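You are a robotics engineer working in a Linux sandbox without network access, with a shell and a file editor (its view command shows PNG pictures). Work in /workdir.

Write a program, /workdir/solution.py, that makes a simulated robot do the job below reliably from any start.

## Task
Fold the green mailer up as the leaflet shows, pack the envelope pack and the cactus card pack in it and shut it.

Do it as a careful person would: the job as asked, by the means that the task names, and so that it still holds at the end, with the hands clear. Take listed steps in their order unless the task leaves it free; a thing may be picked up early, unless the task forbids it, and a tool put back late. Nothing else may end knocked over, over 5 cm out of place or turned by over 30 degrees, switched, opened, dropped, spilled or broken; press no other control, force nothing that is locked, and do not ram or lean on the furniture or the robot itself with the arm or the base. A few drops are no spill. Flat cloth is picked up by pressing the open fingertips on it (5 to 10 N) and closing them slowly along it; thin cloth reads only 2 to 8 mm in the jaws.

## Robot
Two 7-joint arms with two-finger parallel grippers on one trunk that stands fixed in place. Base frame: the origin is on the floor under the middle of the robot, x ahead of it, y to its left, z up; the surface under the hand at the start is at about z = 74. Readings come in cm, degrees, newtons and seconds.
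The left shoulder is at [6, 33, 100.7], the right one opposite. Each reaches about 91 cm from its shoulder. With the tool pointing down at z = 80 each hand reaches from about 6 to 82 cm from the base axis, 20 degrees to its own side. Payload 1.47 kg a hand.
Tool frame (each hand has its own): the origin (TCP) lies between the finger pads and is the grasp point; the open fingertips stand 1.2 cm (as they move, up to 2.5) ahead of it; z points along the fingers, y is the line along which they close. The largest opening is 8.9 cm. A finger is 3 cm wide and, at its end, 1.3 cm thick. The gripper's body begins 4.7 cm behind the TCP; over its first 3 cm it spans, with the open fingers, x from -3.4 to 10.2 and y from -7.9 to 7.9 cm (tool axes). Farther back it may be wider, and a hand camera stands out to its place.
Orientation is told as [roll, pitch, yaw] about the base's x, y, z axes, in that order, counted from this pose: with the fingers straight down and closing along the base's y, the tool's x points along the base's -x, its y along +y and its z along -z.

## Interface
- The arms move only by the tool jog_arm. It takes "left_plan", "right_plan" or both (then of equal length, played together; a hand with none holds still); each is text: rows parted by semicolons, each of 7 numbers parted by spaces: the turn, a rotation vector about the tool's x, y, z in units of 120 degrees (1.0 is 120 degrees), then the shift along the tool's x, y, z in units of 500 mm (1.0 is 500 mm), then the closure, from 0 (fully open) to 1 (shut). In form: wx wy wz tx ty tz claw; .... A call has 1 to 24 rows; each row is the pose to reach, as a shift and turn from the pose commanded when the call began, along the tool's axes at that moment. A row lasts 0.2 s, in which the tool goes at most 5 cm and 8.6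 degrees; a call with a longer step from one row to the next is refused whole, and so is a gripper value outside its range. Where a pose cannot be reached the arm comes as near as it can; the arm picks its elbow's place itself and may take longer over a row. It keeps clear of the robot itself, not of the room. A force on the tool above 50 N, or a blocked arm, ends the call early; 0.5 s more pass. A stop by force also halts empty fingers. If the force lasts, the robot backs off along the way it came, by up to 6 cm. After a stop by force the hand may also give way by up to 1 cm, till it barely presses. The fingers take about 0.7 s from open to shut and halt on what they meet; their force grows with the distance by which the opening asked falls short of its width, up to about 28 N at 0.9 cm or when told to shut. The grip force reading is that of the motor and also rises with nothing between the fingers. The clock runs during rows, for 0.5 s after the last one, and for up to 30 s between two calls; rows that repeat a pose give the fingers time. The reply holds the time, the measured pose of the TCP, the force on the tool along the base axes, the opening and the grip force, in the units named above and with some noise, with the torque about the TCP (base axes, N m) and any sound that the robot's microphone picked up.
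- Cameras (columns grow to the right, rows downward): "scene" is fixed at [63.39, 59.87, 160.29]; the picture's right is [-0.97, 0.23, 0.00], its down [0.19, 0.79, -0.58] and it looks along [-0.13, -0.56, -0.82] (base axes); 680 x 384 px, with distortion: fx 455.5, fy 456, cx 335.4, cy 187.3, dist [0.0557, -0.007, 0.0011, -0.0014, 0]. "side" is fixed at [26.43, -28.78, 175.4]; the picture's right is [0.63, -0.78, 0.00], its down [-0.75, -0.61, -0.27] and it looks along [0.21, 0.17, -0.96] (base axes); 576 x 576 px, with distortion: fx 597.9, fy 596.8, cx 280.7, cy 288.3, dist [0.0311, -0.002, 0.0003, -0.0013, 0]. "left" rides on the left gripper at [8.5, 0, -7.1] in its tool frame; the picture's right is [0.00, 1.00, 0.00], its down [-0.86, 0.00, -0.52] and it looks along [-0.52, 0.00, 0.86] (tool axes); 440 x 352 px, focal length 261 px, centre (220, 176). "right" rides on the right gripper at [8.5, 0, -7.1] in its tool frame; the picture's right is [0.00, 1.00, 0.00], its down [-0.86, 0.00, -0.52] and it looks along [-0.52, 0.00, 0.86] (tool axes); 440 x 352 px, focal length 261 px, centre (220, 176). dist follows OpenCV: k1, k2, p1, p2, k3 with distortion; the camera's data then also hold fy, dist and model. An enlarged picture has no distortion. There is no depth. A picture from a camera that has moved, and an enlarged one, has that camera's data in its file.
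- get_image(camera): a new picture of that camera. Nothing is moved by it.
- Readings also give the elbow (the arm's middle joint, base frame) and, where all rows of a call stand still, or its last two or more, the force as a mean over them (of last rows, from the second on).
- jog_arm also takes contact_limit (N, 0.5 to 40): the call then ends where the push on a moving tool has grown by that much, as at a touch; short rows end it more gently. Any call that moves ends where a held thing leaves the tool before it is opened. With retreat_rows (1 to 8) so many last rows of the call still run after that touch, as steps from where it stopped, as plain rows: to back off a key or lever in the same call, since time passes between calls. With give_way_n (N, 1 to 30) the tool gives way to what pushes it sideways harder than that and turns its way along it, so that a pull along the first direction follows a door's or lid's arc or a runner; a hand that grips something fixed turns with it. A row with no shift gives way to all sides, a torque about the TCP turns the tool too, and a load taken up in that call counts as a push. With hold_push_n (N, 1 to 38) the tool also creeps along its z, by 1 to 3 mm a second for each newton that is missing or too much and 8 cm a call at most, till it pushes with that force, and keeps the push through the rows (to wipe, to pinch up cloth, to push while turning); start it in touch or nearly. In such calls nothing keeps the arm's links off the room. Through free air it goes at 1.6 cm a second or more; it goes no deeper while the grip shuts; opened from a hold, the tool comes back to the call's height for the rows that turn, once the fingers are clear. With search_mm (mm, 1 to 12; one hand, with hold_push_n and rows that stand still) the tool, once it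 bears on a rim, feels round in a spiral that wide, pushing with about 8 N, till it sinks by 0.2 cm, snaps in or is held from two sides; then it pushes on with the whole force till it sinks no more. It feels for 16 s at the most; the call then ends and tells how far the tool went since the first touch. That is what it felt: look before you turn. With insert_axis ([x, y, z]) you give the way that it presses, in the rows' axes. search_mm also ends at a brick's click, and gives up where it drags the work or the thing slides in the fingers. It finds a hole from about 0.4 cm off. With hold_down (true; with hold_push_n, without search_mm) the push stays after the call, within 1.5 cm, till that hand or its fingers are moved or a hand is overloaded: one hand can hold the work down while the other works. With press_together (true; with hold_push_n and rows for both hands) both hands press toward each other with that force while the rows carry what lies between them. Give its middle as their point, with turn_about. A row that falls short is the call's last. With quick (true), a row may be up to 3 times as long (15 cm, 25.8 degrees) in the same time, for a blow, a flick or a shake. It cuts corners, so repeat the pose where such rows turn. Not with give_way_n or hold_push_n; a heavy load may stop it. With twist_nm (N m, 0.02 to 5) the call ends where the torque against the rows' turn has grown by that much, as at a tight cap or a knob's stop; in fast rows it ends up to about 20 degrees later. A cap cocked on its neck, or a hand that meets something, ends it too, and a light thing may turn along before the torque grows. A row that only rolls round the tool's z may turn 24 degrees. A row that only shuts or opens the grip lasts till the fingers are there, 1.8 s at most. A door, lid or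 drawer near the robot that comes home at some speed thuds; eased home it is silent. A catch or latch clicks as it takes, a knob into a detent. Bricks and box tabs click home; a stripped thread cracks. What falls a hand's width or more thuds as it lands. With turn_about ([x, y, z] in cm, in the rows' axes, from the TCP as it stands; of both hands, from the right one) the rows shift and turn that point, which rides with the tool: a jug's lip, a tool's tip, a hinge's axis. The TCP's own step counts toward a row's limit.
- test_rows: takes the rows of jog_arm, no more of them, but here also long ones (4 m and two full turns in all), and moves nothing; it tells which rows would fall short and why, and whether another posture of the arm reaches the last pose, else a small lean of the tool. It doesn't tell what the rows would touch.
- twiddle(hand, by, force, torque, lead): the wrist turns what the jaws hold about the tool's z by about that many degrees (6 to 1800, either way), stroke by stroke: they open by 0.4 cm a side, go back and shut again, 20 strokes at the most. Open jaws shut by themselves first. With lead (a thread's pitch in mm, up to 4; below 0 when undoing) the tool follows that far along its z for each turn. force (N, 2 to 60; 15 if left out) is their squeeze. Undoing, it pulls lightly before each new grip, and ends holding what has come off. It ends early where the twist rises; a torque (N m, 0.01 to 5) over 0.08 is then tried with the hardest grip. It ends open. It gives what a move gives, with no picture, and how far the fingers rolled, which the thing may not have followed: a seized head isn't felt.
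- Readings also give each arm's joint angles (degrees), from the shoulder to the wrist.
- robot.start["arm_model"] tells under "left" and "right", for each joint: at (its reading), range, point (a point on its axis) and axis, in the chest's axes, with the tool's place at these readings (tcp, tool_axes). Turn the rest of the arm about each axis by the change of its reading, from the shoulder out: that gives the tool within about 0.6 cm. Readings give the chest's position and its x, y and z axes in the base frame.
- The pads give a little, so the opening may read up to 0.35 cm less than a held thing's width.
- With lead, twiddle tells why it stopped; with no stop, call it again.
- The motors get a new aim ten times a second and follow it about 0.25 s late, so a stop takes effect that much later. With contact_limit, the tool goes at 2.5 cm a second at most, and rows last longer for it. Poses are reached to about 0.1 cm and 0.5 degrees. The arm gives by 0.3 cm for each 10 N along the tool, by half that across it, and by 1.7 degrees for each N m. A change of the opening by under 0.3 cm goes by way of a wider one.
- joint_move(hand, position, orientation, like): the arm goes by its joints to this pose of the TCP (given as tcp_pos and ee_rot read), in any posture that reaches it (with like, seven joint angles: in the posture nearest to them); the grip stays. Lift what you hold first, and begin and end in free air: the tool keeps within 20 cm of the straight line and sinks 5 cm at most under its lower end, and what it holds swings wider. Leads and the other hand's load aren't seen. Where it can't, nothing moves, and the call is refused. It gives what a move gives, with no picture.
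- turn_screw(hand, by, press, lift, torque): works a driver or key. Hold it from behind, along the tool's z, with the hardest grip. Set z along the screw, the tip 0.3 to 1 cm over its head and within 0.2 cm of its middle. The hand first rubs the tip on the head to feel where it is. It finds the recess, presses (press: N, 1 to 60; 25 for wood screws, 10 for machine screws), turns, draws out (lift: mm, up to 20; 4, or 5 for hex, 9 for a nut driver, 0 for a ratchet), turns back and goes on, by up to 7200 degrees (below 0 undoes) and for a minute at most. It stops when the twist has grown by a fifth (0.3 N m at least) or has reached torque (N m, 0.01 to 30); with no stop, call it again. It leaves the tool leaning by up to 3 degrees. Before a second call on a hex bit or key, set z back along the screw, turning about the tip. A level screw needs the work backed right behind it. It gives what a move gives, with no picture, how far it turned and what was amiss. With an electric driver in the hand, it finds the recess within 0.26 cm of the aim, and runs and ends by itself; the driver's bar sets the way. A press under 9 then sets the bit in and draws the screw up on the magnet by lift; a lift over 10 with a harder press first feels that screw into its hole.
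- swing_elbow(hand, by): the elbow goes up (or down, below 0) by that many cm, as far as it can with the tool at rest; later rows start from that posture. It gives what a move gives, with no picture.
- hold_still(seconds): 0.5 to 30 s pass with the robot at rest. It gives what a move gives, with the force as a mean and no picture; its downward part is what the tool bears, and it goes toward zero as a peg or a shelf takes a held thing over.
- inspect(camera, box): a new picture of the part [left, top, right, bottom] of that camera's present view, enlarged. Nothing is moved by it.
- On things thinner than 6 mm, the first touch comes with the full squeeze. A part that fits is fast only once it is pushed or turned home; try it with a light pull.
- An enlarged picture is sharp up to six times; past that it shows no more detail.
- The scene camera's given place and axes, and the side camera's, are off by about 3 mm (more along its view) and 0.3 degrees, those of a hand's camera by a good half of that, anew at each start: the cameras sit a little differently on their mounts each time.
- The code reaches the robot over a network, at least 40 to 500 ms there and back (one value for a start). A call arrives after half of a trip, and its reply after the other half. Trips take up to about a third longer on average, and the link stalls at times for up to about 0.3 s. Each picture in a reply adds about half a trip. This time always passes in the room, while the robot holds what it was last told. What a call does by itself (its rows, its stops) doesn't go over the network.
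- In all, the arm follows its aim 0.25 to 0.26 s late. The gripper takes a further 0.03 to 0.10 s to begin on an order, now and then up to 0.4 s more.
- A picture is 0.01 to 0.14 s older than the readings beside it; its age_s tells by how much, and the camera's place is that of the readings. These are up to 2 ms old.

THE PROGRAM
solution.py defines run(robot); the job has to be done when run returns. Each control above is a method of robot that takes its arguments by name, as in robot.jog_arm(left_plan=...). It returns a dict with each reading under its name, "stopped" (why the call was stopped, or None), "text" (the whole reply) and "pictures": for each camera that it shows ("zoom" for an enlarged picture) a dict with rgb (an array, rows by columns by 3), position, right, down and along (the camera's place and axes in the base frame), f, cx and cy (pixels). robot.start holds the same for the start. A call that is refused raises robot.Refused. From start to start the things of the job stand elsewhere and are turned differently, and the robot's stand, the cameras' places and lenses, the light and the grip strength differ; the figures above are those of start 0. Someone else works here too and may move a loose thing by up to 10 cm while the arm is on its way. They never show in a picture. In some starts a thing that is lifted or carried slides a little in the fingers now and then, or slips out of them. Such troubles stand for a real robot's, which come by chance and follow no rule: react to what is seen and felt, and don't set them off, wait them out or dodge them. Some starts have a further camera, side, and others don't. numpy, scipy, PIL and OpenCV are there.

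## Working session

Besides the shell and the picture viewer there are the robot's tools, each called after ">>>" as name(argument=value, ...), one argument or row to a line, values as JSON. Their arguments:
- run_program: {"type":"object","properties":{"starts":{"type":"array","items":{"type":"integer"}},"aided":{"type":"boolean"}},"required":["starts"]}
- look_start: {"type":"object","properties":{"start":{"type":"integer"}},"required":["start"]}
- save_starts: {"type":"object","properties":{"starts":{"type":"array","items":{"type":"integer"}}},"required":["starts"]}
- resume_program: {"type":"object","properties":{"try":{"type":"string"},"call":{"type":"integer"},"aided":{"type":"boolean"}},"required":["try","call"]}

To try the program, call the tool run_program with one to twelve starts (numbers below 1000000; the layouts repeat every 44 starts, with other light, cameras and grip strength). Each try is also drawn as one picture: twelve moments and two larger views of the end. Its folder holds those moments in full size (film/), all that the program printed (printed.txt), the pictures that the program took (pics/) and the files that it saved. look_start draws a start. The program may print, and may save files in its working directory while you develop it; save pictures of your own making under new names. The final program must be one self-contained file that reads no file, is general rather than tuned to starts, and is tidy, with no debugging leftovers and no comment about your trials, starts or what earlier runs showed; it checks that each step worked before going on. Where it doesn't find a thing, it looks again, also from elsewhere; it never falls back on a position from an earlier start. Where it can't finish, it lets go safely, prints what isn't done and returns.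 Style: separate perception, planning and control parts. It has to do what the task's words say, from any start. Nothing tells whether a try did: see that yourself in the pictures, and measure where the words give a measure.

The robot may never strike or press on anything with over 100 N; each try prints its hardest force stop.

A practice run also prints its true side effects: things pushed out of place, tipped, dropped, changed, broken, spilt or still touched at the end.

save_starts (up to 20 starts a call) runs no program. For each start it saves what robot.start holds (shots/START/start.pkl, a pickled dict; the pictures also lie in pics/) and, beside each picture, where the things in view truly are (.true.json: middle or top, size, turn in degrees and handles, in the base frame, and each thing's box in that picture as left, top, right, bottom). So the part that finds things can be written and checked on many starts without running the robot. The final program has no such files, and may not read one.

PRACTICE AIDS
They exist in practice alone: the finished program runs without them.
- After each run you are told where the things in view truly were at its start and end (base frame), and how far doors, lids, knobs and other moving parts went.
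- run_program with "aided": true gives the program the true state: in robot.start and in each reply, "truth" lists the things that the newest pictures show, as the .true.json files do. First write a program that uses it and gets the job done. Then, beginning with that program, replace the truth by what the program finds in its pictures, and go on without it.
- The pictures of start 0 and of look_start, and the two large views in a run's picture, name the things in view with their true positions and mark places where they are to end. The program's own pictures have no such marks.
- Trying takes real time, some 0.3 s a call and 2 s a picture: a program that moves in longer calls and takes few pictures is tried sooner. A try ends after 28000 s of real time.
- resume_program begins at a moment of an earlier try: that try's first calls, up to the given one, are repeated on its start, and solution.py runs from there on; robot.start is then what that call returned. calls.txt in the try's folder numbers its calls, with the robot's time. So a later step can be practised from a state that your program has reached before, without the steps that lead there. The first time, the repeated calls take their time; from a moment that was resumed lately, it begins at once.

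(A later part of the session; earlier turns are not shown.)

```bash
cd /workdir; cat dev/f_job.py
```

```text
# ---------------------------------------------------------------- keeping track of the things

class Scene:
    """What is known about the things on the table, and the looking that keeps it up to date."""

    def __init__(self, robot, arms):
        self.robot, self.arms = robot, arms
        self.wood = dict.fromkeys(HANDS)
        self.table = self.stand = self.stand_home = self.box = None
        self.angles, self.locked, self.packs, self.packed = {}, [], {}, []

    def view(self, hand):
        view = View(self.robot.get_image(camera=hand)["pictures"][hand], self.wood[hand])
        self.wood[hand] = view.wood
        return view

    def look(self, spots, height):
        """Pictures from above those spots, one for each hand named."""
        for hand, (x, y) in spots.items():
            self.arms.fly(hand, lookout(np.clip(x, 38, 58), -SIGN[hand] * max(-SIGN[hand] * y, -8), height), 100)
        return [self.view(hand) for hand in spots]

    def survey(self):
        for x, y in ((58, 5), (52, 10), (46, 1)):
            views = self.look({"left": (x, y + 20), "right": (x, y - 20)}, 55)
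            self.table = find_table(views)
            if self.table:
                guess = Frame(self.table.front + 45, self.table.left - 50, -90)
                self.stand = self.stand_home = find_stand(views, self.table, guess, 6)
                self.box, _, misfit = fit_mailer(views, find_blank(views), {}, {}, 1)
                if self.stand and misfit < MISFIT:
                    return self.note_packs(views[::-1])
        raise Failed("the table, the leaflet and the mailer weren't all found")

    def note_packs(self, views):
        low, high = (self.table.front, self.table.left - TABLE_WIDTH), (self.table.front + TABLE_DEPTH, self.table.left)
        for pack in PACKS:
            self.packs[pack] = next(filter(None, (find_pack(view, pack, low, high) for view in views)), None)

    def level(self, frame):
        """How high over the table a pack lies at that place."""
        inside = self.locked and (abs(self.box.local(frame.origin)[:2]) < (SIDE_U, WALL_V)).all()
        return CARD + sum(pack.size[2] for pack in self.packed) if inside else 0.0

    def sight_pack(self, pack, near):
        """Looks for the pack from where the right hand is. The frame found is the way round that `near` is."""
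        seen = find_pack(self.view("right"), pack, near.origin - 10, near.origin + 10, self.level(near))
        self.packs[pack] = seen and Frame(*seen.origin[:2], near.yaw + wrap(2 * (seen.yaw - near.yaw)) / 2)
        return self.packs[pack]

    def locate_pack(self, pack):
        for x, y in ((12, -62), (12, -46), (25, -54), (20, -72), (20, -30)):
            if self.packs[pack]:
                break
            self.arms.park("left")
            self.note_packs(self.look({"right": (self.table.front + x, self.table.left + y)}, 48))
        if not self.packs[pack]:
            raise Failed(f"the {pack.name} wasn't found")
        return self.packs[pack]

    def locate(self, unsure=None, hands=HANDS):
        """Looks at the mailer with those hands and updates its frame and the hinges named in `unsure`."""
        for ahead, aside, height in ((-5, 17, 50), (3, 22, 56)):
            x, y, _ = self.box.world(BALANCE * (self.angles.get("back", 0) < 45))
            views = self.look({hand: (x + ahead, y - SIGN[hand] * aside) for hand in hands}, height)
            for spread in (1.5, 6.0):
                box, angles, misfit = fit_mailer(views, self.box, self.angles, unsure or {}, spread)
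                if misfit < MISFIT:
                    self.box, self.angles = box, angles
                    return views
        raise Failed("the mailer doesn't look as it should")

    def locate_blank(self):
        """Updates the flat blank and the stand, which it may have taken along."""
        x, y, _ = (self.box.world(BALANCE) + self.stand.world((-STAND_U, -STAND_V, 0))) / 2
        for height in (55, 60):
            views = self.look({"left": (x - 5, y + 3 * height - 160)}, height)
            box, _, misfit = fit_mailer(views, find_blank(views), {}, {}, 1)
            stand = find_stand(views, self.table, self.stand, 4)
            if stand and misfit < MISFIT:
                self.box, self.stand = box, stand
                return
        raise Failed("the blank and the leaflet weren't both found")


# ---------------------------------------------------------------- the job

class Job:
    """The steps of the leaflet. Each one checks its result and can be begun again."""

    def __init__(self, robot):
        self.arms = Arms(robot)
        self.scene = Scene(robot, self.arms)

    def steps(self):
        """Name, action, and the hinges that are in doubt when the action has failed."""
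        ears = [f"{side} {end} ear" for side in HANDS for end in ("back", "front")]
        return (("finding the things", self.scene.survey, None),
                ("making room", self.make_room, None),
                ("laying out the blank", self.lay_out_blank, None),
                ("raising the back wall", self.raise_back_wall, ["back", "lid", "front"]),
                ("raising the front wall", self.raise_front_wall, ["front", "left front ear", "right front ear"]),
                ("turning the mailer to the robot", self.bring_box, []),
                ("folding the ears in", self.fold_ears, ears),
                ("rolling the right wall", self.roll_right_wall, ["right outer", "right top", "right inner"]),
                ("rolling the left wall", self.roll_left_wall, ["left outer", "left top", "left inner"]),
                ("packing", self.pack, []),
                ("shutting the lid", self.shut_lid, ["lid", "tuck", "left wing", "right wing"]))

    def attempt(self, action, hinges):
        """Tries a step up to four times. Returns None, or why it failed last."""
        for again in range(4):
            try:
                if again and hinges is not None:
                    self.scene.locate({"back": 8, "lid": 6, **dict.fromkeys(hinges, 25)})
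                return action()
            except (Failed, self.arms.robot.Refused) as failure:
                reason = failure
                self.hands_off()
        return reason

    def hands_off(self):
        """Sets down what is held, lets go and takes the hands away."""
        arms = self.arms
        with contextlib.suppress(Failed, arms.robot.Refused):
            if arms.aim["right"].opening == 0 and arms.measured("right").opening > 4:
                arms.touch("right", arms.aim["right"].moved(-Z * 15), speed=2.5)
            for hand in HANDS:
                if arms.aim[hand].pos[2] < TABLE_Z + 24:
                    loose = arms.aim[hand].opened(min(FULL_OPENING, arms.measured(hand).opening + 2))
                    arms.move({hand: [loose]})
                    arms.move({hand: [loose.back(8)]}, speed=8)
        for hand in sorted(HANDS, key=lambda h: -arms.aim[h].pos[2]):
            with contextlib.suppress(Failed, arms.robot.Refused):
                arms.park(hand)

    def approach(self, hand, pose):
        """Brings a hand close to the mailer and makes sure that this still lies where it was seen."""
        self.arms.fly(hand, pose)
        if has_moved(self.scene.view(hand), self.scene.box, self.scene.angles):
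            raise Failed("the mailer has moved")

    # Packs

    def make_room(self):
        scene = self.scene
        station = box_station(scene.table, scene.stand_home)
        self.arms.park("left")
        for pack in sorted(PACKS, key=lambda p: scene.locate_pack(p).origin[1]):
            neighbour = scene.locate_pack(PACKS[1 - PACKS.index(pack)])
            spot = parking_spot(scene.table, station, scene.locate_pack(pack), neighbour)
            if spot:
                frame, lean = self.pick(pack, (OFF_THE_LID, -15))
                spot = easiest_grip(spot, pack, [lean])[0]
                self.carry(pack, spot, lean, 2.8)
                self.set_down(pack, spot, lean)
        self.arms.park("right")

    def pick(self, pack, leans):
        """Takes a pack with the right hand. Returns where it lay and how the hand leans on it."""
        arms, scene = self.arms, self.scene
        for _ in range(4):
            frame, lean = easiest_grip(scene.locate_pack(pack), pack, leans)
            lift = scene.level(frame)
            opening = pack.size[1] + 2 if lift else FULL_OPENING
            arms.fly("right", pack_grip(frame, pack, lean, lift).opened(opening).back(9))
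            seen = scene.sight_pack(pack, frame)
            if seen and seen.distance(frame) < 1.5:
                grip = pack_grip(seen, pack, lean, lift).opened(opening)
                arms.go("right", grip.back(4), speed=15)
                if not arms.touch("right", grip, speed=2.5) and abs(arms.grip("right", 0) - pack.size[1]) < 0.7:
                    return seen, lean
                arms.let_go("right", opening)
                scene.packs[pack] = None
        raise Failed(f"the {pack.name} couldn't be picked up")

    def carry(self, pack, place, lean, lift):
        """Takes the held pack to that height over the place: first up, or last down."""
        self.scene.packs[pack] = None
        goal = pack_grip(place, pack, lean, lift).opened(0)
        self.arms.travel("right", goal, goal.pos[2], carrying=True)
        if abs(self.arms.measured("right").opening - pack.size[1]) > 0.7:
            raise Failed(f"the {pack.name} slipped out")

    def set_down(self, pack, place, lean):
        """Lowers the held pack till it bears, lets go and sees where it lies. Returns that, or None."""
        arms = self.arms
        goal = pack_grip(place, pack, lean, self.scene.level(place)).opened(0)
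        if not arms.touch("right", goal.moved(Z * 1.0), limit=2, speed=2.5):
            arms.touch("right", goal.moved(-Z * 0.4), limit=2)
        if arms.aim["right"].pos[2] > goal.pos[2] + 2:
            return None
        arms.let_go("right", pack.size[1] + 1.6, 9)
        return self.scene.sight_pack(pack, place)

    # The flat blank

    def lay_out_blank(self):
        scene, home = self.scene, self.scene.stand_home
        station = wall_station(scene.table, home)
        self.arms.park("right")
        drawn = False
        for _ in range(60):
            scene.locate_blank()
            box, stand = scene.box, scene.stand
            pinch = find_pinch(box, stand, scene.table)
            if drift(stand, home) > 2:
                self.push_aside()
            elif pinch:
                shift, room = run_up(box, stand, home, scene.table, pinch), push_room(stand, home, pinch)
                drawn = not drawn and room < min(pinch.depth + 1.5, 3.5) and np.linalg.norm(shift) > 1.5
                if drawn:
                    self.draw(pinch, shift)
                else:
                    self.push_off(pinch, np.clip(room, 1.5, 4))
            elif stand.local(home.origin)[1] > 1.5 and stand.distance(home) > 2.2:
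                self.push_home()
            elif not at_station(box, station):
                self.slide(next_slide(box, station, scene.table, stand), 10)
            else:
                return
        raise Failed("the blank didn't come to lie at the table's edge")

    def slide(self, frames, newtons):
        arms = self.arms
        path = stroke(frames, self.scene.table, self.scene.stand)
        arms.fly("left", path[0].moved(Z * 0.8))
        arms.press("left", newtons)
        sunk = Z * (arms.aim["left"].pos[2] - path[0].pos[2])
        arms.move({"left": [pose.moved(sunk) for pose in path[1:]]}, speed=5, spin=25, hold_push_n=newtons)
        arms.go("left", arms.aim["left"].moved(Z * 3), speed=10)
        self.scene.box = frames[-1]

    def pin(self, pinch):
        self.arms.fly("left", WORLD.pose(WORLD.local(pinch.hold) + Z, 75), 96)
        self.arms.press("left", 26)

    def unpin(self):
        self.arms.move({"left": [self.arms.measured("left").opened(0).moved(Z * 3)]}, speed=6)

    def draw(self, pinch, shift):
        """Draws the blank toward the robot, and the stand with it."""
        arms, flex = self.arms, 1.8 * shift / np.linalg.norm(shift)
        self.pin(pinch)
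        for _ in range(3):
            if arms.move({"left": [arms.aim["left"].moved((shift + flex) / 3)]}, speed=1.5, hold_push_n=28):
                break
        self.unpin()
        self.scene.stand = self.scene.stand.shifted(0.8 * shift)

    def push_off(self, pinch, length):
        """Holds the blank down and pushes the stand off it. The card creeps out only bit by bit."""
        arms, stand = self.arms, self.scene.stand
        start = pinch_push(stand, self.scene.stand_home, pinch)
        arms.park("left")
        arms.fly("right", start.moved(7 * pinch.way), 96)
        arms.go("right", start.moved(2 * pinch.way))
        self.pin(pinch)
        taut = arms.aim["left"].moved(0.06 * (arms.force("left") @ pinch.way + 11) * pinch.way)
        arms.move({"left": [taut] * 6}, speed=1.5, hold_push_n=35, hold_down=True)
        gone, push, hardest = -1.0, 0.0, 0.0
        for _ in range(120):
            gone += np.clip((30 - push) * 0.05, -0.2, 0.8)
            if arms.move({"right": [start.moved(-gone * pinch.way)] * (22 if push > 20 else 4)}, speed=1.5):
                break
            push = arms.force("right") @ pinch.way
            hardest = max(hardest, push)
            if gone > length + 0.05 * push or hardest > 15 and push < 7:
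                break
        arms.move({"right": [arms.aim["right"].moved(4 * pinch.way)]}, speed=3)
        self.unpin()
        self.scene.stand = stand.shifted(-pinch.way * min(gone, length))
        arms.park("left")
        arms.park("right")

    def push_aside(self):
        """Pushes the stand to the right by its board's edge."""
        arms, stand = self.arms, self.scene.stand
        start, right = edge_push(stand), stand.axes[:, 0]
        shift = drift(stand, self.scene.stand_home) * right
        arms.fly("left", start.moved(-2.5 * right), 96)
        arms.move({"left": [start.moved(shift)]}, speed=2, contact_limit=12)
        arms.go("left", arms.aim["left"].moved(-2 * right).back(4), speed=6)
        self.scene.stand = stand.shifted(shift)

    def push_home(self):
        arms, stand = self.arms, self.scene.stand
        along, shift = way_home(stand, self.scene.stand_home)
        start, normal = board_push(stand, along), stand.axes[:, 1]
        arms.park("left")
        arms.fly("right", start.moved(-2 * normal), 96)
        arms.move({"right": [start, start.moved(shift)]}, speed=2, contact_limit=12)
        arms.go("right", arms.aim["right"].moved(-4 * normal), speed=6)
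        self.scene.stand = self.scene.stand_home
        arms.park("right")

    # The front and back walls

    def raise_back_wall(self):
        """Tips all behind the front wall up, which creases that wall too, and then folds the back wall over."""
        if self.scene.angles.get("back", 0) > 55:
            return
        if not at_station(self.scene.box, wall_station(self.scene.table, self.scene.stand_home)):
            self.lay_out_blank()
        arms, box = self.arms, self.scene.box
        path, hold, inner = under_the_tuck(box), blank_hold(box, -8.3), blank_hold(box, -4.2)
        arms.fly("left", path[0])
        self.approach("right", hold.moved(Z * 0.8))
        arms.press("right", 14)
        arms.go("left", *path[1:], speed=10)
        arms.go("left", *lid_arc(box, -WALL_V, (28, 35, 42, 49, 56, 63, 70, 76, 82, 88, 88)), speed=14)
        arms.go("left", *lid_arc(box, -WALL_V, (80, 70, 60, 50, 40, 30)), *lid_arc(box, WALL_V, (32,)), speed=16)
        arms.go("right", hold.moved(Z * 2.5), inner.moved(Z * 2.5), inner.moved(Z * 0.9), speed=7)
        arms.press("right", 15)
        arms.go("left", *lid_arc(box, WALL_V, range(40, 101, 10)), speed=10)
        arms.go("left", wall_push(box, BACK, -2, WALL_V + 10 * cos(97), 10 * sin(97), 44),
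                *wall_arc(box, BACK, -2, (95,)), speed=8)
        arms.go("left", *wall_arc(box, BACK, -2, (100, 110, 120, 130, 136, 141, 141, 141)), speed=6)
        arms.wait(20)
        arms.go("left", *wall_arc(box, BACK, -2, (130, 110, 90, 75)), wall_push(box, BACK, -2, 13, 5, 42), speed=10)
        arms.go("right", arms.aim["right"].moved(Z * 3), arms.aim["right"].moved(box.axes @ (0, -10, 12)))
        arms.go("left", wall_push(box, BACK, -2, 22, 10, 42))
        self.scene.angles = {"back": 76, "lid": -5, "front": 35}
        self.scene.locate({"back": 10, "lid": 4, "front": 12})
        if self.scene.angles["back"] < 55:
            raise Failed("the back wall doesn't stand")

    def raise_front_wall(self):
        arms, box = self.arms, self.scene.box
        arms.fly("right", wall_push(box, FRONT, -6, 14, 1.6, 25))
        self.approach("left", box.pose((9.5, 2.0, CARD + 0.8), FRONT, 9, FRONT, FULL_OPENING))
        arms.press("left", 18)
        arms.go("right", wall_push(box, FRONT, -6, 10.4, 1.6, 25), speed=6)
        arms.go("right", *wall_arc(box, FRONT, -6, (30, 45, *range(60, 141, 10))), speed=6)
        arms.go("right", *wall_arc(box, FRONT, -6, (150, 156, 161, 161, 161)), speed=2)
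        arms.wait(25)
        arms.go("right", *wall_arc(box, FRONT, -6, (150, 130, 110, 90, 75)), wall_push(box, FRONT, -6, 13, 5, 42),
                speed=10)
        arms.go("left", arms.aim["left"].moved(Z * 12))
        self.scene.angles.update({"front": 88, "left front ear": -20, "right front ear": -20})
        self.scene.locate({"back": 5, "lid": 3, "front": 10, "left front ear": 12, "right front ear": 12})
        if self.scene.angles["front"] < 70:
            raise Failed("the front wall doesn't stand")

    def bring_box(self):
        arms, scene = self.arms, self.scene
        station = box_station(scene.table, scene.stand)
        scene.packs = dict.fromkeys(PACKS)
        self.make_room()
        for _ in range(4):
            if scene.box.distance(station) < 2.5 and abs(wrap(scene.box.yaw - station.yaw)) < 7:
                return
            grips = [carry_grip(frame) for frame in route(scene.box, station, scene.angles, scene.table, scene.stand)]
            arms.park("right")
            self.take_wall("left", grips[0])
            arms.go("left", *[grip.opened(0) for grip in grips[2::2]], speed=12, spin=30)
            arms.let_go("left", distance=8)
            scene.box = station
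            scene.locate({"back": 5, "lid": 3, "front": 5})
        raise Failed("the mailer didn't come along")

    def take_wall(self, hand, grip):
        self.approach(hand, grip.back(6))
        self.arms.go(hand, grip, speed=8)
        if not 0.07 < self.arms.grip(hand, 0) < 1.0:
            raise Failed(f"the {hand} hand didn't get hold of the card")

    # The ears and the side walls

    def fold_ears(self):
        arms, scene = self.arms, self.scene
        for side in ("right", "left"):
            arms.park(side)
            self.take_wall(other(side), wall_grip(scene.box, other(side)))
            walls = {"back": scene.angles["back"] + 3, "front": 90}
            for end, first in (("back", (0,)), ("front", (-30, -15, 0))):
                def push(angle, gap=0.0):
                    return ear_push(scene.box, walls, side, end, angle, gap)

                near = push(first[0], 1.2)
                arms.fly(side, near.back(8)) if end == "back" else arms.travel(side, near.back(8), 90)
                arms.go(side, near, speed=12)
                arms.go(side, *map(push, (*first, 20, 40, 60, 80, 100, 120, 135, 150, 150, 150)), speed=8)
                arms.go(side, push(120), push(100), push(80), push(80).back(8), speed=12)
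                scene.angles[f"{side} {end} ear"] = 75
            arms.let_go(other(side))
            ears = [f"{side} {end} ear" for end in ("back", "front")]
            scene.locate({"back": 4, "lid": 3, **dict.fromkeys(ears, 12)})
            if min(scene.angles[ear] for ear in ears) < 45:
                raise Failed(f"the {side} ears don't point inward")

    def roll_right_wall(self):
        """The left hand sets the back wall upright by its ear, or the other ear would block the roll."""
        arms, scene = self.arms, self.scene
        if "right" in scene.locked:
            return
        wall, ear = scene.angles["back"], 74
        arms.park("left")
        self.take_wall("right", wall_grip(scene.box, "right"))
        self.take_wall("left", ear_grip(scene.box, wall, ear))
        arms.go("left", *[ear_grip(scene.box, angle, ear).opened(0) for angle in ((wall + 87) / 2, 87)], speed=4)
        arms.press("left", 9)
        arms.let_go("right")
        scene.angles["back"] = 87
        self.roll("right", 9.9)

    def roll_left_wall(self):
        arms, scene = self.arms, self.scene
        if "left" not in scene.locked:
            if arms.aim["right"].opening > 0:
                arms.park("left")
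                self.take_wall("right", roll_pinch(scene.box, "right", 2.2, 2.6))
            scene.locate({"back": 4, "lid": 4}, ["left"])
            self.roll("left", SIDE_U)
            arms.let_go("left", 3, 8)
        scene.locate({"back": 4, "lid": 4})

    def roll(self, side, foot):
        """Rolls a flap over the ears till it locks, while the other hand holds the box."""
        arms, scene = self.arms, self.scene
        if scene.angles.get(side + " outer", 0) < 30:
            self.lift_flap(side, foot)
        else:
            below = at_flap(scene.box, side, 5, -0.5, 0, 35, "outer")
            arms.fly(side, below.back(9))
            arms.go(side, below, speed=8)
        scene.angles.update({side + " outer": 50, side + " top": 40, side + " inner": 50})
        try:
            self.curl(side)
            arms.let_go(other(side), 3)
            self.latch(side)
        except Failed:
            arms.move({side: [*roll_way(scene.box, side)[::-1], at_flap(scene.box, side, 11, -1, 0, 45, "outer")]}, speed=6)
            raise
        scene.locked.append(side)
        scene.angles.update({side + " outer": 90, side + " top": 87, side + " inner": 93,
                             side + " back ear": 90, side + " front ear": 90})

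    def lift_flap(self, side, foot):
        """Rocks the box so that the open jaws get under the flat flap, and raises that as the box comes down."""
        arms, box, holder = self.arms, self.scene.box, other(side)
        hold = arms.aim[holder]
        arms.fly(side, at_flap(box, side, 15.5, -1.5, 25, 0, "inner"))
        arms.go(holder, *[rocked(box, hold, holder, angle, foot) for angle in (8, 16, 25)], speed=5, spin=20)
        arms.go(side, *[at_flap(box, side, along, above, 25, 0, "inner") for along, above in (
            (10.3, -1.5), (10, 0.8), (8.4, 3), (6.4, 3.85), (4.6, 3.85))], speed=8)
        stages = ((25, 10), (16, 24), (8, 38), (0, 52))
        arms.both({holder: [rocked(box, hold, holder, rock, foot) for rock, _ in stages],
                   side: [at_flap(box, side, 5, 0, rock, wall, "outer") for rock, wall in stages]}, speed=6, spin=20)

    def curl(self, side):
        """Turns the flap into the box. On the way a finger presses on its top, so that both creases there bend."""
        arms, box = self.arms, self.scene.box
        way = roll_way(box, side)
        arms.go(side, *way[:4], speed=6)
        for pose in way[4:]:
            arms.go(side, pose, speed=6, spin=30)
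            if np.linalg.norm(arms.force(side)) > 8:
                raise Failed(f"the {side} wall's roll is blocked")
        arms.go(side, roll_pinch(box, side, 2.6, 1.4), speed=2)

    def latch(self, side):
        """Strokes down the rolled wall with the jaws shut harder each time, till its tabs click into the base."""
        arms, box = self.arms, self.scene.box
        for squeeze in (0.25, 0.25, 0.15, 0.0):
            arms.go(side, roll_pinch(box, side, 4.0, 1.2), speed=3)
            arms.grip(side, squeeze)
            arms.move({side: [roll_pinch(box, side, 1.9, squeeze)] * 8}, speed=1, contact_limit=36)
            clicked = "click" in arms.heard
            arms.grip(side, 1.2)
            if clicked:
                arms.go(side, roll_pinch(box, side, 2.2, 1.2), speed=2)
                return arms.grip(side, 0)
        raise Failed(f"the {side} wall's tabs didn't click")

    # The packs and the lid

    def pack(self):
        for pack in PACKS[len(self.scene.packed):]:
            self.arms.park("left")
            self.stow(pack)
            self.scene.packed.append(pack)
        self.scene.locate({"back": 4, "lid": 4})

    def stow(self, pack):
        """Brings a pack into the mailer, low over the table as far as that goes."""
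        scene, box = self.scene, self.scene.box
        place = pack_place(box)
        beside = place.shifted(17 * box.axes[:, 0] - 3 * box.axes[:, 1])
        for _ in range(4):
            frame = scene.locate_pack(pack)
            if scene.level(frame) and lies_well(box, frame, pack):
                return
            frame, lean = self.pick(pack, [OFF_THE_LID])
            if scene.level(frame):
                self.carry(pack, place, lean, scene.level(frame) + 1.2)
            else:
                if box.local(frame.origin)[0] > 19:
                    self.carry(pack, beside, lean, 2.8)
                self.carry(pack, place, lean, WALL_H + 1.8)
                if has_moved(scene.view("right"), box, scene.angles):
                    raise Failed("the mailer has moved")
            if not self.set_down(pack, place, lean) and self.arms.aim["right"].opening == 0:
                # The pack has shifted in the jaws and caught on a wall.
                self.carry(pack, beside, lean, WALL_H + 2.5)
                self.set_down(pack, beside, lean)
        raise Failed(f"the {pack.name} doesn't lie well in the mailer")

    def shut_lid(self):
        arms, box, angles = self.arms, self.scene.box, self.scene.angles
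        wall, slope = angles["back"], angles["back"] + angles["lid"]

        def jaws(side, out, up, inward, opening, finger=0):
            return lid_pose(box, side, wall, slope, out, up, inward, opening, finger)

        def fold_wing(side):
            arms.go(side, jaws(side, 18, 7.3, -2.5, 4.4, 1), jaws(side, 11.8, 7.3, -2.5, 4.4, 1), speed=12)
            arms.go(side, *[jaws(side, out, 7.3, inward, opening, 1) for out, inward, opening in (
                (11.8, -0.7, 4.4), (11.4, 1.2, 4.4), (10.6, 2.3, 4.4), (9, 3.2, 4.4), (7.2, 3.2, 4.4),
                (5.9, 2.3, 3.4), (5.6, 1.3, 2.2))], jaws(side, 5.6, 7.3, 0.15, 0.6).opened(0), speed=5)

        def tuck(angle, gap=0.0):
            return against(box, {**angles, "tuck": angle}, "tuck", (5.2, TUCK_V + 3.8), RIGHT, 65, RIGHT, gap)

        arms.park("right")
        self.approach("left", jaws("left", 16, 11.7, 0, 4))
        arms.go("left", jaws("left", 7.1, 7.6, 0, 4), speed=8)
        arms.go("left", jaws("left", 7.1, 7.6, 0, 0.3).opened(0))
        arms.fly("right", tuck(0, 1.5).back(7))
        arms.go("right", tuck(0, 1.5), speed=10)
        arms.go("right", *map(tuck, (0, 20, 40, 60, 80, 100, 118, 118)), speed=7)
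        arms.go("right", tuck(100), tuck(80), tuck(70).back(10), speed=10)
        fold_wing("right")
        arms.go("left", jaws("left", 7.1, 7.6, 0, 3))
        arms.go("left", jaws("left", 17, 11.7, 0, 4), speed=12)
        fold_wing("left")

        def held(side, at, inward=0.15, opening=0.0, out=5.6):
            return lid_pose(box, side, wall, at, out, 7.3 + (out - 5.6) * 0.3, inward, max(opening, 0.6)).opened(opening)

        def on_tuck(at, angle, down, gap=0.0):
            return against(box, {"back": wall, "lid": at - wall, "tuck": angle}, "tuck", (-1.5, TUCK_V + down),
                           -45, 45, -45, gap)

        def on_lid(at, gap=0.0):
            return against(box, {"back": wall, "lid": at - wall}, "lid", (0, LID_V + 9.3), -45, 25, -45, gap)

        arms.both({hand: [held(hand, at) for at in (90, 105, 120, 135)] for hand in HANDS}, speed=6, spin=20)
        arms.go("right", held("right", 135, -0.5, 2))
        arms.go("right", held("right", 135, -0.5, 2, 16), speed=8)
        arms.fly("right", on_tuck(135, 55, 4.4, 2.5), 100)
        stages = ((135, 60, 4.4), (137, 80, 4.4), (141, 100, 4.4), (147, 112, 4.2), (153, 112, 3.5), (159, 106, 2.4))
        arms.both({"right": [on_tuck(*stage) for stage in stages], "left": [held("left", stage[0]) for stage in stages]},
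                  speed=4, spin=15)
        arms.go("right", on_tuck(159, 106, 2.4, 2), on_tuck(159, 106, -3, 2), on_lid(159, 1.5), on_lid(159, 0.1), speed=8)
        arms.go("left", held("left", 159, -0.6, 2))
        arms.go("left", held("left", 159, -0.6, 2, 16), speed=6)
        arms.go("right", on_lid(166), on_lid(172), on_lid(176), speed=3)
        arms.press("right", 6)
        arms.wait(15)
        arms.go("right", arms.aim["right"].moved(Z * 10), speed=6)
        angles.update({"lid": 180 - wall, "tuck": 90, "left wing": 90, "right wing": 90})
        self.scene.locate({"lid": 8, "tuck": 15})
        if wall + self.scene.angles["lid"] < 172 or self.scene.angles["tuck"] < 70:
            raise Failed("the lid isn't shut")


def run(robot):
    job = Job(robot)
    for name, action, hinges in job.steps():
        reason = job.attempt(action, hinges)
        if reason:
            print(f"Not done from {name} on: {reason}")
            return
    job.hands_off()
    print("The mailer is folded, packed and shut.")
```

```bash
cd /workdir; cat dev/f_geo.py dev/f_see.py
```

```text
import collections
import contextlib
import math
import re

import cv2
import numpy as np
from scipy.spatial.transform import Rotation

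# ---------------------------------------------------------------- geometry

X, Y, Z = np.eye(3)
TOOL_DOWN = np.diag([-1.0, 1.0, -1.0])
HANDS = ("left", "right")
SIGN = {"left": -1, "right": 1}
RIGHT, BACK, LEFT, FRONT = 0.0, 90.0, 180.0, 270.0
FULL_OPENING = 8.9
TABLE_Z, TABLE_DEPTH, TABLE_WIDTH = 74.0, 60.0, 85.0


def sin(deg):
    return math.sin(math.radians(deg))


def cos(deg):
    return math.cos(math.radians(deg))


def wrap(deg):
    return (deg + 180.0) % 360.0 - 180.0


def direction(bearing):
    return np.array([cos(bearing), sin(bearing), 0.0])


def bearing_of(vector):
    return math.degrees(math.atan2(vector[1], vector[0]))


def rot(axis, deg):
    """Rotation matrix about a unit axis."""
    x, y, z = axis
    k = np.array([[0, -z, y], [z, 0, -x], [-y, x, 0]])
    return np.eye(3) + sin(deg) * k + (1 - cos(deg)) * k @ k


def turn_between(a, b):
    return math.degrees(math.acos(min(1.0, max(-1.0, (np.trace(a.T @ b) - 1) / 2))))


def tip_ahead(opening):
    """How far the fingertips stand ahead of the TCP; the fingers swing on links."""
    return -1.75 + math.sqrt(4.2 ** 2 - (opening / 2 - 1.45) ** 2) + 0.25 * max(0.0, 1 - opening / 4)


class Pose:
    """A pose of a hand: TCP, tool axes as columns, and the opening of the jaws."""

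    def __init__(self, pos, axes, opening):
        self.pos, self.axes, self.opening = np.array(pos, float), axes, opening

    def moved(self, shift):
        return Pose(self.pos + shift, self.axes, self.opening)

    def opened(self, opening):
        return Pose(self.pos, self.axes, opening)

    def back(self, distance):
        return self.moved(-distance * self.axes[:, 2])

    def turned(self, centre, axis, deg):
        turn = rot(axis, deg)
        return Pose(centre + turn @ (self.pos - centre), turn @ self.axes, self.opening)

    def tip(self):
        return self.pos + tip_ahead(self.opening) * self.axes[:, 2]


class Frame:
    """A frame that stands on the table. For the mailer: u right, v to the lid, w up."""

    def __init__(self, x, y, yaw):
        self.origin, self.yaw, self.axes = np.array([x, y, TABLE_Z]), wrap(yaw), rot(Z, yaw)

    def distance(self, other):
        return float(np.linalg.norm(other.origin - self.origin))

    def shifted(self, shift, turn=0.0):
        return Frame(*(self.origin + shift)[:2], self.yaw + turn)

    def world(self, points):
        return np.asarray(points, float) @ self.axes.T + self.origin

    def local(self, points):
        return (np.asarray(points, float) - self.origin) @ self.axes

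    def pose(self, point, camera, lean=0.0, towards=0.0, opening=0.0, at=(0.0, 0.0)):
        """The pose that puts the spot `at` (tool x, y) of the fingertips on `point`.

        The hand's camera sticks out to the bearing `camera`; the hand then leans
        by `lean` degrees from the vertical to the bearing `towards`.
        """
        axes = self.axes @ rot((-sin(towards), cos(towards), 0), lean) @ rot(Z, camera + 180) @ TOOL_DOWN
        return Pose(self.world(point) - axes @ (at[0], at[1], tip_ahead(opening)), axes, opening)


# ---------------------------------------------------------------- the mailer

CARD = 0.15
WALL_V, WALL_H = 5.85, 6.0
EAR_U, SIDE_U, ROLL_U, INNER_U, FLAP_END = 8.85, 9.07, 15.08, 15.56, 21.5
LID_V, TUCK_V, TUCK_END, WING_U = 11.85, 23.35, 28.75, 8.26


def mailer_panels():
    """name: (parent, point on the hinge, hinge axis, outline in the flat blank)."""
    def both(half):
        return half + [(-u, v) for u, v in half[::-1]]

    panels = {
        "base": (None, None, None, both([(SIDE_U, -WALL_V), (SIDE_U, WALL_V)])),
        "front": ("base", (0, -WALL_V), -X, both([(1.1, -LID_V), (EAR_U, -LID_V), (EAR_U, -WALL_V)])
                  + [(-0.8, -11.05), (0, -10.75), (0.8, -11.05)]),
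        "back": ("base", (0, WALL_V), X, both([(EAR_U, WALL_V), (EAR_U, LID_V)])),
        "lid": ("back", (0, LID_V), X, both([(WING_U, LID_V), (WING_U, TUCK_V)])),
        "tuck": ("lid", (0, TUCK_V), X, both([(7.82, TUCK_V), (7.82, 26.7), (7.65, 27.5), (7.2, 28.15),
                                              (6.55, 28.6), (5.75, TUCK_END)])),
    }
    ear = [(EAR_U, 6.05), (13.9, 6.05), (14.35, 6.5), (14.35, 10.1), (11.9, 11.42), (EAR_U, 11.68)]
    wing = [(WING_U, 12.05), (9.1, 12.2), (9.9, 12.55), (10.9, 13.25), (11.9, 14.35), (12.75, 15.65),
            (13.48, 17.0), (13.48, 21.0), (WING_U, 22.85)]
    for side, s in (("left", -1), ("right", 1)):
        for name, parent, hinge, outline in (
                ("front ear", "front", EAR_U, [(u, -v) for u, v in ear]),
                ("back ear", "back", EAR_U, ear),
                ("outer", "base", SIDE_U, [(SIDE_U, -5.92), (ROLL_U, -5.92), (ROLL_U, 5.92), (SIDE_U, 5.92)]),
                ("top", side + " outer", ROLL_U, [(ROLL_U, -5.65), (INNER_U, -5.65), (INNER_U, 5.65), (ROLL_U, 5.65)]),
                ("inner", side + " top", INNER_U, [(INNER_U, -5.65), (FLAP_END, -5.33), (FLAP_END, 5.33), (INNER_U, 5.65)]),
                ("wing", "lid", WING_U, wing)):
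            panels[side + " " + name] = (parent, (s * hinge, 0), -s * Y, [(s * u, v) for u, v in outline])
    return panels


PANELS = mailer_panels()


def folded(angles):
    """name: (rotation, shift) of each panel in the mailer's frame, for these hinge angles."""
    placed = {}
    for name, (parent, point, axis, _) in PANELS.items():
        if parent is None:
            placed[name] = (np.eye(3), np.array([0, 0, CARD / 2]))
        else:
            turn, hinge = rot(axis, angles.get(name, 0.0)), np.array([point[0], point[1], 0.0])
            r, t = placed[parent]
            placed[name] = (r @ turn, t + r @ (hinge - turn @ hinge))
    return placed


def outlines(angles):
    """name: corners of each panel in the mailer's frame, for these hinge angles."""
    return {name: np.array(PANELS[name][3]) @ r[:, :2].T + t for name, (r, t) in folded(angles).items()}


# ---------------------------------------------------------------- the other things

STAND_U, STAND_V, BOARD_LEAN, BOARD_HEIGHT = 21.0, 9.55, 28.0, 26.5
BOARD_SLOPE = sin(BOARD_LEAN) / cos(BOARD_LEAN)
STAND_FACES = [np.array([(-STAND_U, -STAND_V, CARD), (STAND_U, -STAND_V, CARD), (STAND_U, v, w), (-STAND_U, v, w)])
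               for v, w in ((STAND_V, CARD), (BOARD_HEIGHT * BOARD_SLOPE - STAND_V, BOARD_HEIGHT))]

Pack = collections.namedtuple("Pack", "name size colour mark")
PACKS = (Pack("envelope pack", (9.2, 5.8, 1.6), "pink", (3.3, 5.8)),
         Pack("cactus card pack", (8.8, 5.5, 1.8), "white", (8.1, 4.85)))


class Table(collections.namedtuple("Table", "front left")):
    """The table top, by the x of its front edge and the y of its left edge."""

    def margin(self, points):
        """How far inside the table's edges the points lie."""
        x, y = points[..., 0], points[..., 1]
        return np.minimum(np.minimum(x - self.front, self.front + TABLE_DEPTH - x),
                          np.minimum(self.left - y, y - self.left + TABLE_WIDTH))


# ---------------------------------------------------------------- perception

MISFIT = 0.08


class View:
    """A picture with its camera's place. Colours are counted in parts of the table's colour."""

    def __init__(self, picture, wood=None):
        self.position = np.array(picture["position"], float)
        self.axes = np.array([picture[name] for name in ("right", "down", "along")], float).T
        self.focal, self.centre = picture["f"], np.array([picture["cx"], picture["cy"]]) - 0.5
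        self.rgb = cv2.GaussianBlur(picture["rgb"].astype(np.float32), (0, 0), 0.6) + 1
        self.wood = self._table_colour() if wood is None else wood
        self.rgb /= self.wood

    def _table_colour(self):
        """Of all that lies in front of the robot, the table's wood is the least blue."""
        colours = self.plan(self.rgb, (47, -28), (80, 30), TABLE_Z, 0.5, np.nan).reshape(-1, 3)
        colours = colours[colours[:, 1] > 0.5 * np.nanmedian(colours[:, 1])]
        blue = np.log(colours[:, 2] / colours[:, 0])
        return np.median(colours[abs(blue - np.percentile(blue, 12)) < 0.1], axis=0)

    def project(self, points):
        seen = (points - self.position) @ self.axes
        return self.focal * seen[..., :2] / np.maximum(seen[..., 2:], 1.0) + self.centre

    def on_table(self):
        """Where each pixel's ray meets the table's plane."""
        pixels = np.moveaxis(np.indices(self.rgb.shape[:2])[::-1], 0, -1)
        rays = np.dstack([(pixels - self.centre) / self.focal, np.ones(pixels.shape[:2])]) @ self.axes.T
        return self.position + rays * (TABLE_Z - self.position[2]) / np.minimum(rays[..., 2:], -1e-3)

    def plan(self, image, low, high, z, step, unseen=0.0):
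        """The image as seen from above on the level z: rows along x, columns along y."""
        x, y = np.meshgrid(np.arange(low[0], high[0], step), np.arange(low[1], high[1], step), indexing="ij")
        pixels = self.project(np.dstack([x, y, np.full_like(x, z)])).astype(np.float32)
        return cv2.remap(image, pixels, None, cv2.INTER_LINEAR, borderValue=(unseen,) * 3)

    def green(self):
        """From 1 on green card to -1 on wood. Grey may be an arm that hides the card, so it counts less."""
        red, green, _ = np.moveaxis(self.rgb, -1, 0)
        return np.interp(np.log((green + 0.02) / (red + 0.02)),
                         (0.05, 0.15, 0.27, 0.45), (-1, -0.4, -0.3, 1)).astype(np.float32)

    def paper(self, colour):
        """From 1 on pink or white paper to -1 on wood."""
        red, green, blue = np.log(np.moveaxis(self.rgb, -1, 0))
        if colour == "pink":
            likeness = np.minimum((blue - green - 0.14) / 0.08, (0.08 - green + red) / 0.05)
        else:
            likeness = np.minimum((blue - red - 0.17) / 0.1, (0.16 - abs(green - red - 0.2)) / 0.08)
        return np.clip(likeness, -1, 1) * (green > -0.9)


def climb(score, start, spread):
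    """Seeks the highest score near the start, by sampling from a cloud that shrinks around the best."""
    rng = np.random.default_rng(0)
    mean, cover = np.array(start, float), np.diag(np.square(spread, dtype=float))
    count = 16 + 4 * len(mean)
    weights = np.log(count // 4 + 0.5) - np.log(np.arange(1, count // 4 + 1))
    weights /= weights.sum()
    rate = min(0.55, 2.6 / len(mean))
    for _ in range(round(13 / rate)):
        steps = rng.multivariate_normal(np.zeros(len(mean)), cover, count)
        best = steps[np.argsort([-score(mean + step) for step in steps])[:len(weights)]]
        mean, cover = mean + weights @ best, (1 - rate) * cover + rate * (best.T * weights) @ best
    return mean


class Silhouette:
    """Tells how much of a view's evidence a set of flat faces covers, in square centimetres."""

    def __init__(self, view, evidence, corners, margin):
        self.view = view
        per_cm = view.focal / np.linalg.norm(corners.mean(axis=0) - view.position)
        pixels, size = view.project(corners), np.array(evidence.shape[::-1])
        self.low = np.clip(pixels.min(axis=0) - margin * per_cm, 0, size - 2).astype(int)
        high = np.clip(pixels.max(axis=0) + margin * per_cm, self.low + 2, size).astype(int)
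        crop = evidence[self.low[1]:high[1], self.low[0]:high[0]].astype(np.float32)
        self.evidence = cv2.resize(crop, None, fx=2, fy=2)
        self.per_cm = 2 * per_cm

    def mask(self, faces):
        mask = np.zeros(self.evidence.shape, np.uint8)
        pixels = np.rint(16 * (2 * (self.view.project(np.vstack(faces)) - self.low) + 0.5)).astype(np.int32)
        first = 0
        for face in faces:
            cv2.fillPoly(mask, [pixels[first:first + len(face)]], 1, cv2.LINE_8, 4)
            first += len(face)
        return mask

    def covered(self, faces):
        mask = self.mask(faces)
        return cv2.mean(self.evidence, mask)[0] * cv2.countNonZero(mask) / self.per_cm ** 2

    def misfit(self, faces):
        """The areas that speak for the faces, and against them: wood within their outline, or the thing beyond."""
        mask = self.mask(faces)
        inside = cv2.distanceTransform(mask, cv2.DIST_L2, 3) / self.per_cm
        outside = cv2.distanceTransform(1 - mask, cv2.DIST_L2, 3) / self.per_cm
        against = (abs(inside - 1.2) < 0.8) & (self.evidence < -0.8) | (abs(outside - 1.2) < 0.8) & (self.evidence > 0.5)
        return np.array([((mask > 0) & (self.evidence > 0.5)).sum(), against.sum()]) / self.per_cm ** 2


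def find_table(views):
    """Finds the front and left edges, as the first steps in colour on the way out from the middle."""
    def edge(axis, low, high, inward):
        steps = []
        for view in views:
            hidden = cv2.dilate(((view.green() > -0.1) | (view.rgb[..., 1] < 0.2)).astype(np.uint8), np.ones((5, 5)))
            colour = np.where(hidden[..., None], np.nan, np.log(view.rgb)).astype(np.float32)
            colour = np.moveaxis(view.plan(colour, low, high, TABLE_Z, 0.2, np.nan), axis, 0)
            inner, outer = (colour[4:], colour[:-4])[::inward]
            steps.append(np.where(inner[..., 2] - inner[..., 0] < 0.2, np.abs(inner - outer).max(axis=2), np.nan))
        rise = np.array([np.median(row[row >= 0]) if (row >= 0).sum() > 50 else 0.0 for row in np.hstack(steps)])
        strong = np.flatnonzero(rise > max(0.11, 0.4 * rise.max()))
        if not len(strong):
            return None
        first = strong[-1] if inward > 0 else strong[0]
        return low[axis] + 0.2 * (strong[abs(strong - first) < 6].mean() + 2)

    front = edge(0, (19, -28), (52, 31), 1)
    left = front and edge(1, (front + 1, 28), (front + 55, 64), -1)
    return Table(front, left) if left else None


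def find_stand(views, table, guess, spread):
    """The frame of the leaflet's stand, or None."""
    def faces(place):
        frame = Frame(*place)
        return [frame.world(face) for face in STAND_FACES]

    start = (*guess.origin[:2], guess.yaw)
    tests = [Silhouette(view, np.where(view.green() > 0, -0.4, view.paper("white"))
                        * (table.margin(view.on_table()) > 1.5), np.vstack(faces(start)), 3 * spread) for view in views]
    place = climb(lambda p: sum(test.covered(faces(p)) for test in tests), start, (spread, spread, 1.5 * spread))
    agree, against = sum(test.misfit(faces(place)) for test in tests)
    return Frame(*place) if agree > 60 and against < 0.4 * agree else None


def find_blank(views):
    """A rough frame of the flat blank, wherever it lies."""
    low, high = (-10, -60), (115, 90)
    evidence = sum(view.plan(cv2.blur(view.green(), (4, 4)), low, high, TABLE_Z, 1.0) for view in views)
    best = (-np.inf, None)
    for yaw in range(0, 360, 6):
        shape = np.zeros((61, 61), np.float32)
        for face in outlines({}).values():
            cv2.fillPoly(shape, [np.rint(8 * (face @ rot(Z, yaw).T + 30)[:, 1::-1]).astype(np.int32)], 1, cv2.LINE_8, 3)
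        _, score, _, (column, row) = cv2.minMaxLoc(cv2.matchTemplate(evidence, shape, cv2.TM_CCORR) / shape.sum())
        best = max(best, (score, Frame(low[0] + row + 30, low[1] + column + 30, yaw)), key=lambda pair: pair[0])
    return best[1]


def fit_mailer(views, guess, angles, unsure, spread):
    """The mailer's frame and hinge angles that explain the views best, and the share that they don't explain.

    `unsure` names the hinges that may differ from `angles`, and by about how much.
    """
    def faces(values):
        frame = Frame(*values[:3])
        return [frame.world(face) for face in outlines({**angles, **dict(zip(unsure, values[3:]))}).values()]

    def score(values):
        shape = faces(values)
        return sum(test.covered(shape) for test in tests) - 0.3 * np.square((values - start) / spreads).sum()

    start = np.array([*guess.origin[:2], guess.yaw, *(angles.get(name, 0.0) for name in unsure)])
    spreads = np.array([spread, spread, 3 * spread, *unsure.values()])
    tests = [Silhouette(view, view.green(), np.vstack(faces(start)), 4 + 2 * spread) for view in views]
    values = climb(score, start, spreads)
    agree, against = sum(test.misfit(faces(values)) for test in tests)
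    return Frame(*values[:3]), {**angles, **dict(zip(unsure, values[3:]))}, against / agree if agree > 60 else 1.0


def has_moved(view, box, angles):
    """Whether the mailer, as far as the view shows it, is clearly not in that place."""
    faces = [box.world(face) for face in outlines(angles).values()]
    agree, against = Silhouette(view, view.green(), np.vstack(faces), 4).misfit(faces)
    return against > 1e3 + 0.2 * agree


def find_pack(view, pack, low, high, lift=0.0):
    """The frame of a pack that lies flat between those corners, by the mark on its top; or None.

    Either mark holds more blue light than what is around it, by a level that the shadows decide.
    """
    step, z = 0.1, TABLE_Z + lift + pack.size[2]
    blue, paper = (view.plan(image, low, high, z, step) for image in (view.rgb[..., 2], view.paper(pack.colour)))
    best = (0.9, None)
    for level in np.geomspace(0.4, 2.0, 16):
        count, labels, stats, _ = cv2.connectedComponentsWithStats((blue > level).astype(np.uint8))
        for label in range(1, count):
            if 0.6 < stats[label, cv2.CC_STAT_AREA] * step ** 2 / np.prod(pack.mark) < 1.3:
                mark = labels == label
                (x, y), (a, b), yaw = cv2.minAreaRect(np.argwhere(mark).astype(np.float32))
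                for size, turn in (((a, b), 0), ((b, a), 90)):
                    error = np.abs(np.array(size) * step + step - pack.mark).max()
                    if error < best[0] and paper[mark].mean() > 0:
                        best = (error, Frame(low[0] + x * step, low[1] + y * step, yaw + turn))
    return best[1]
```

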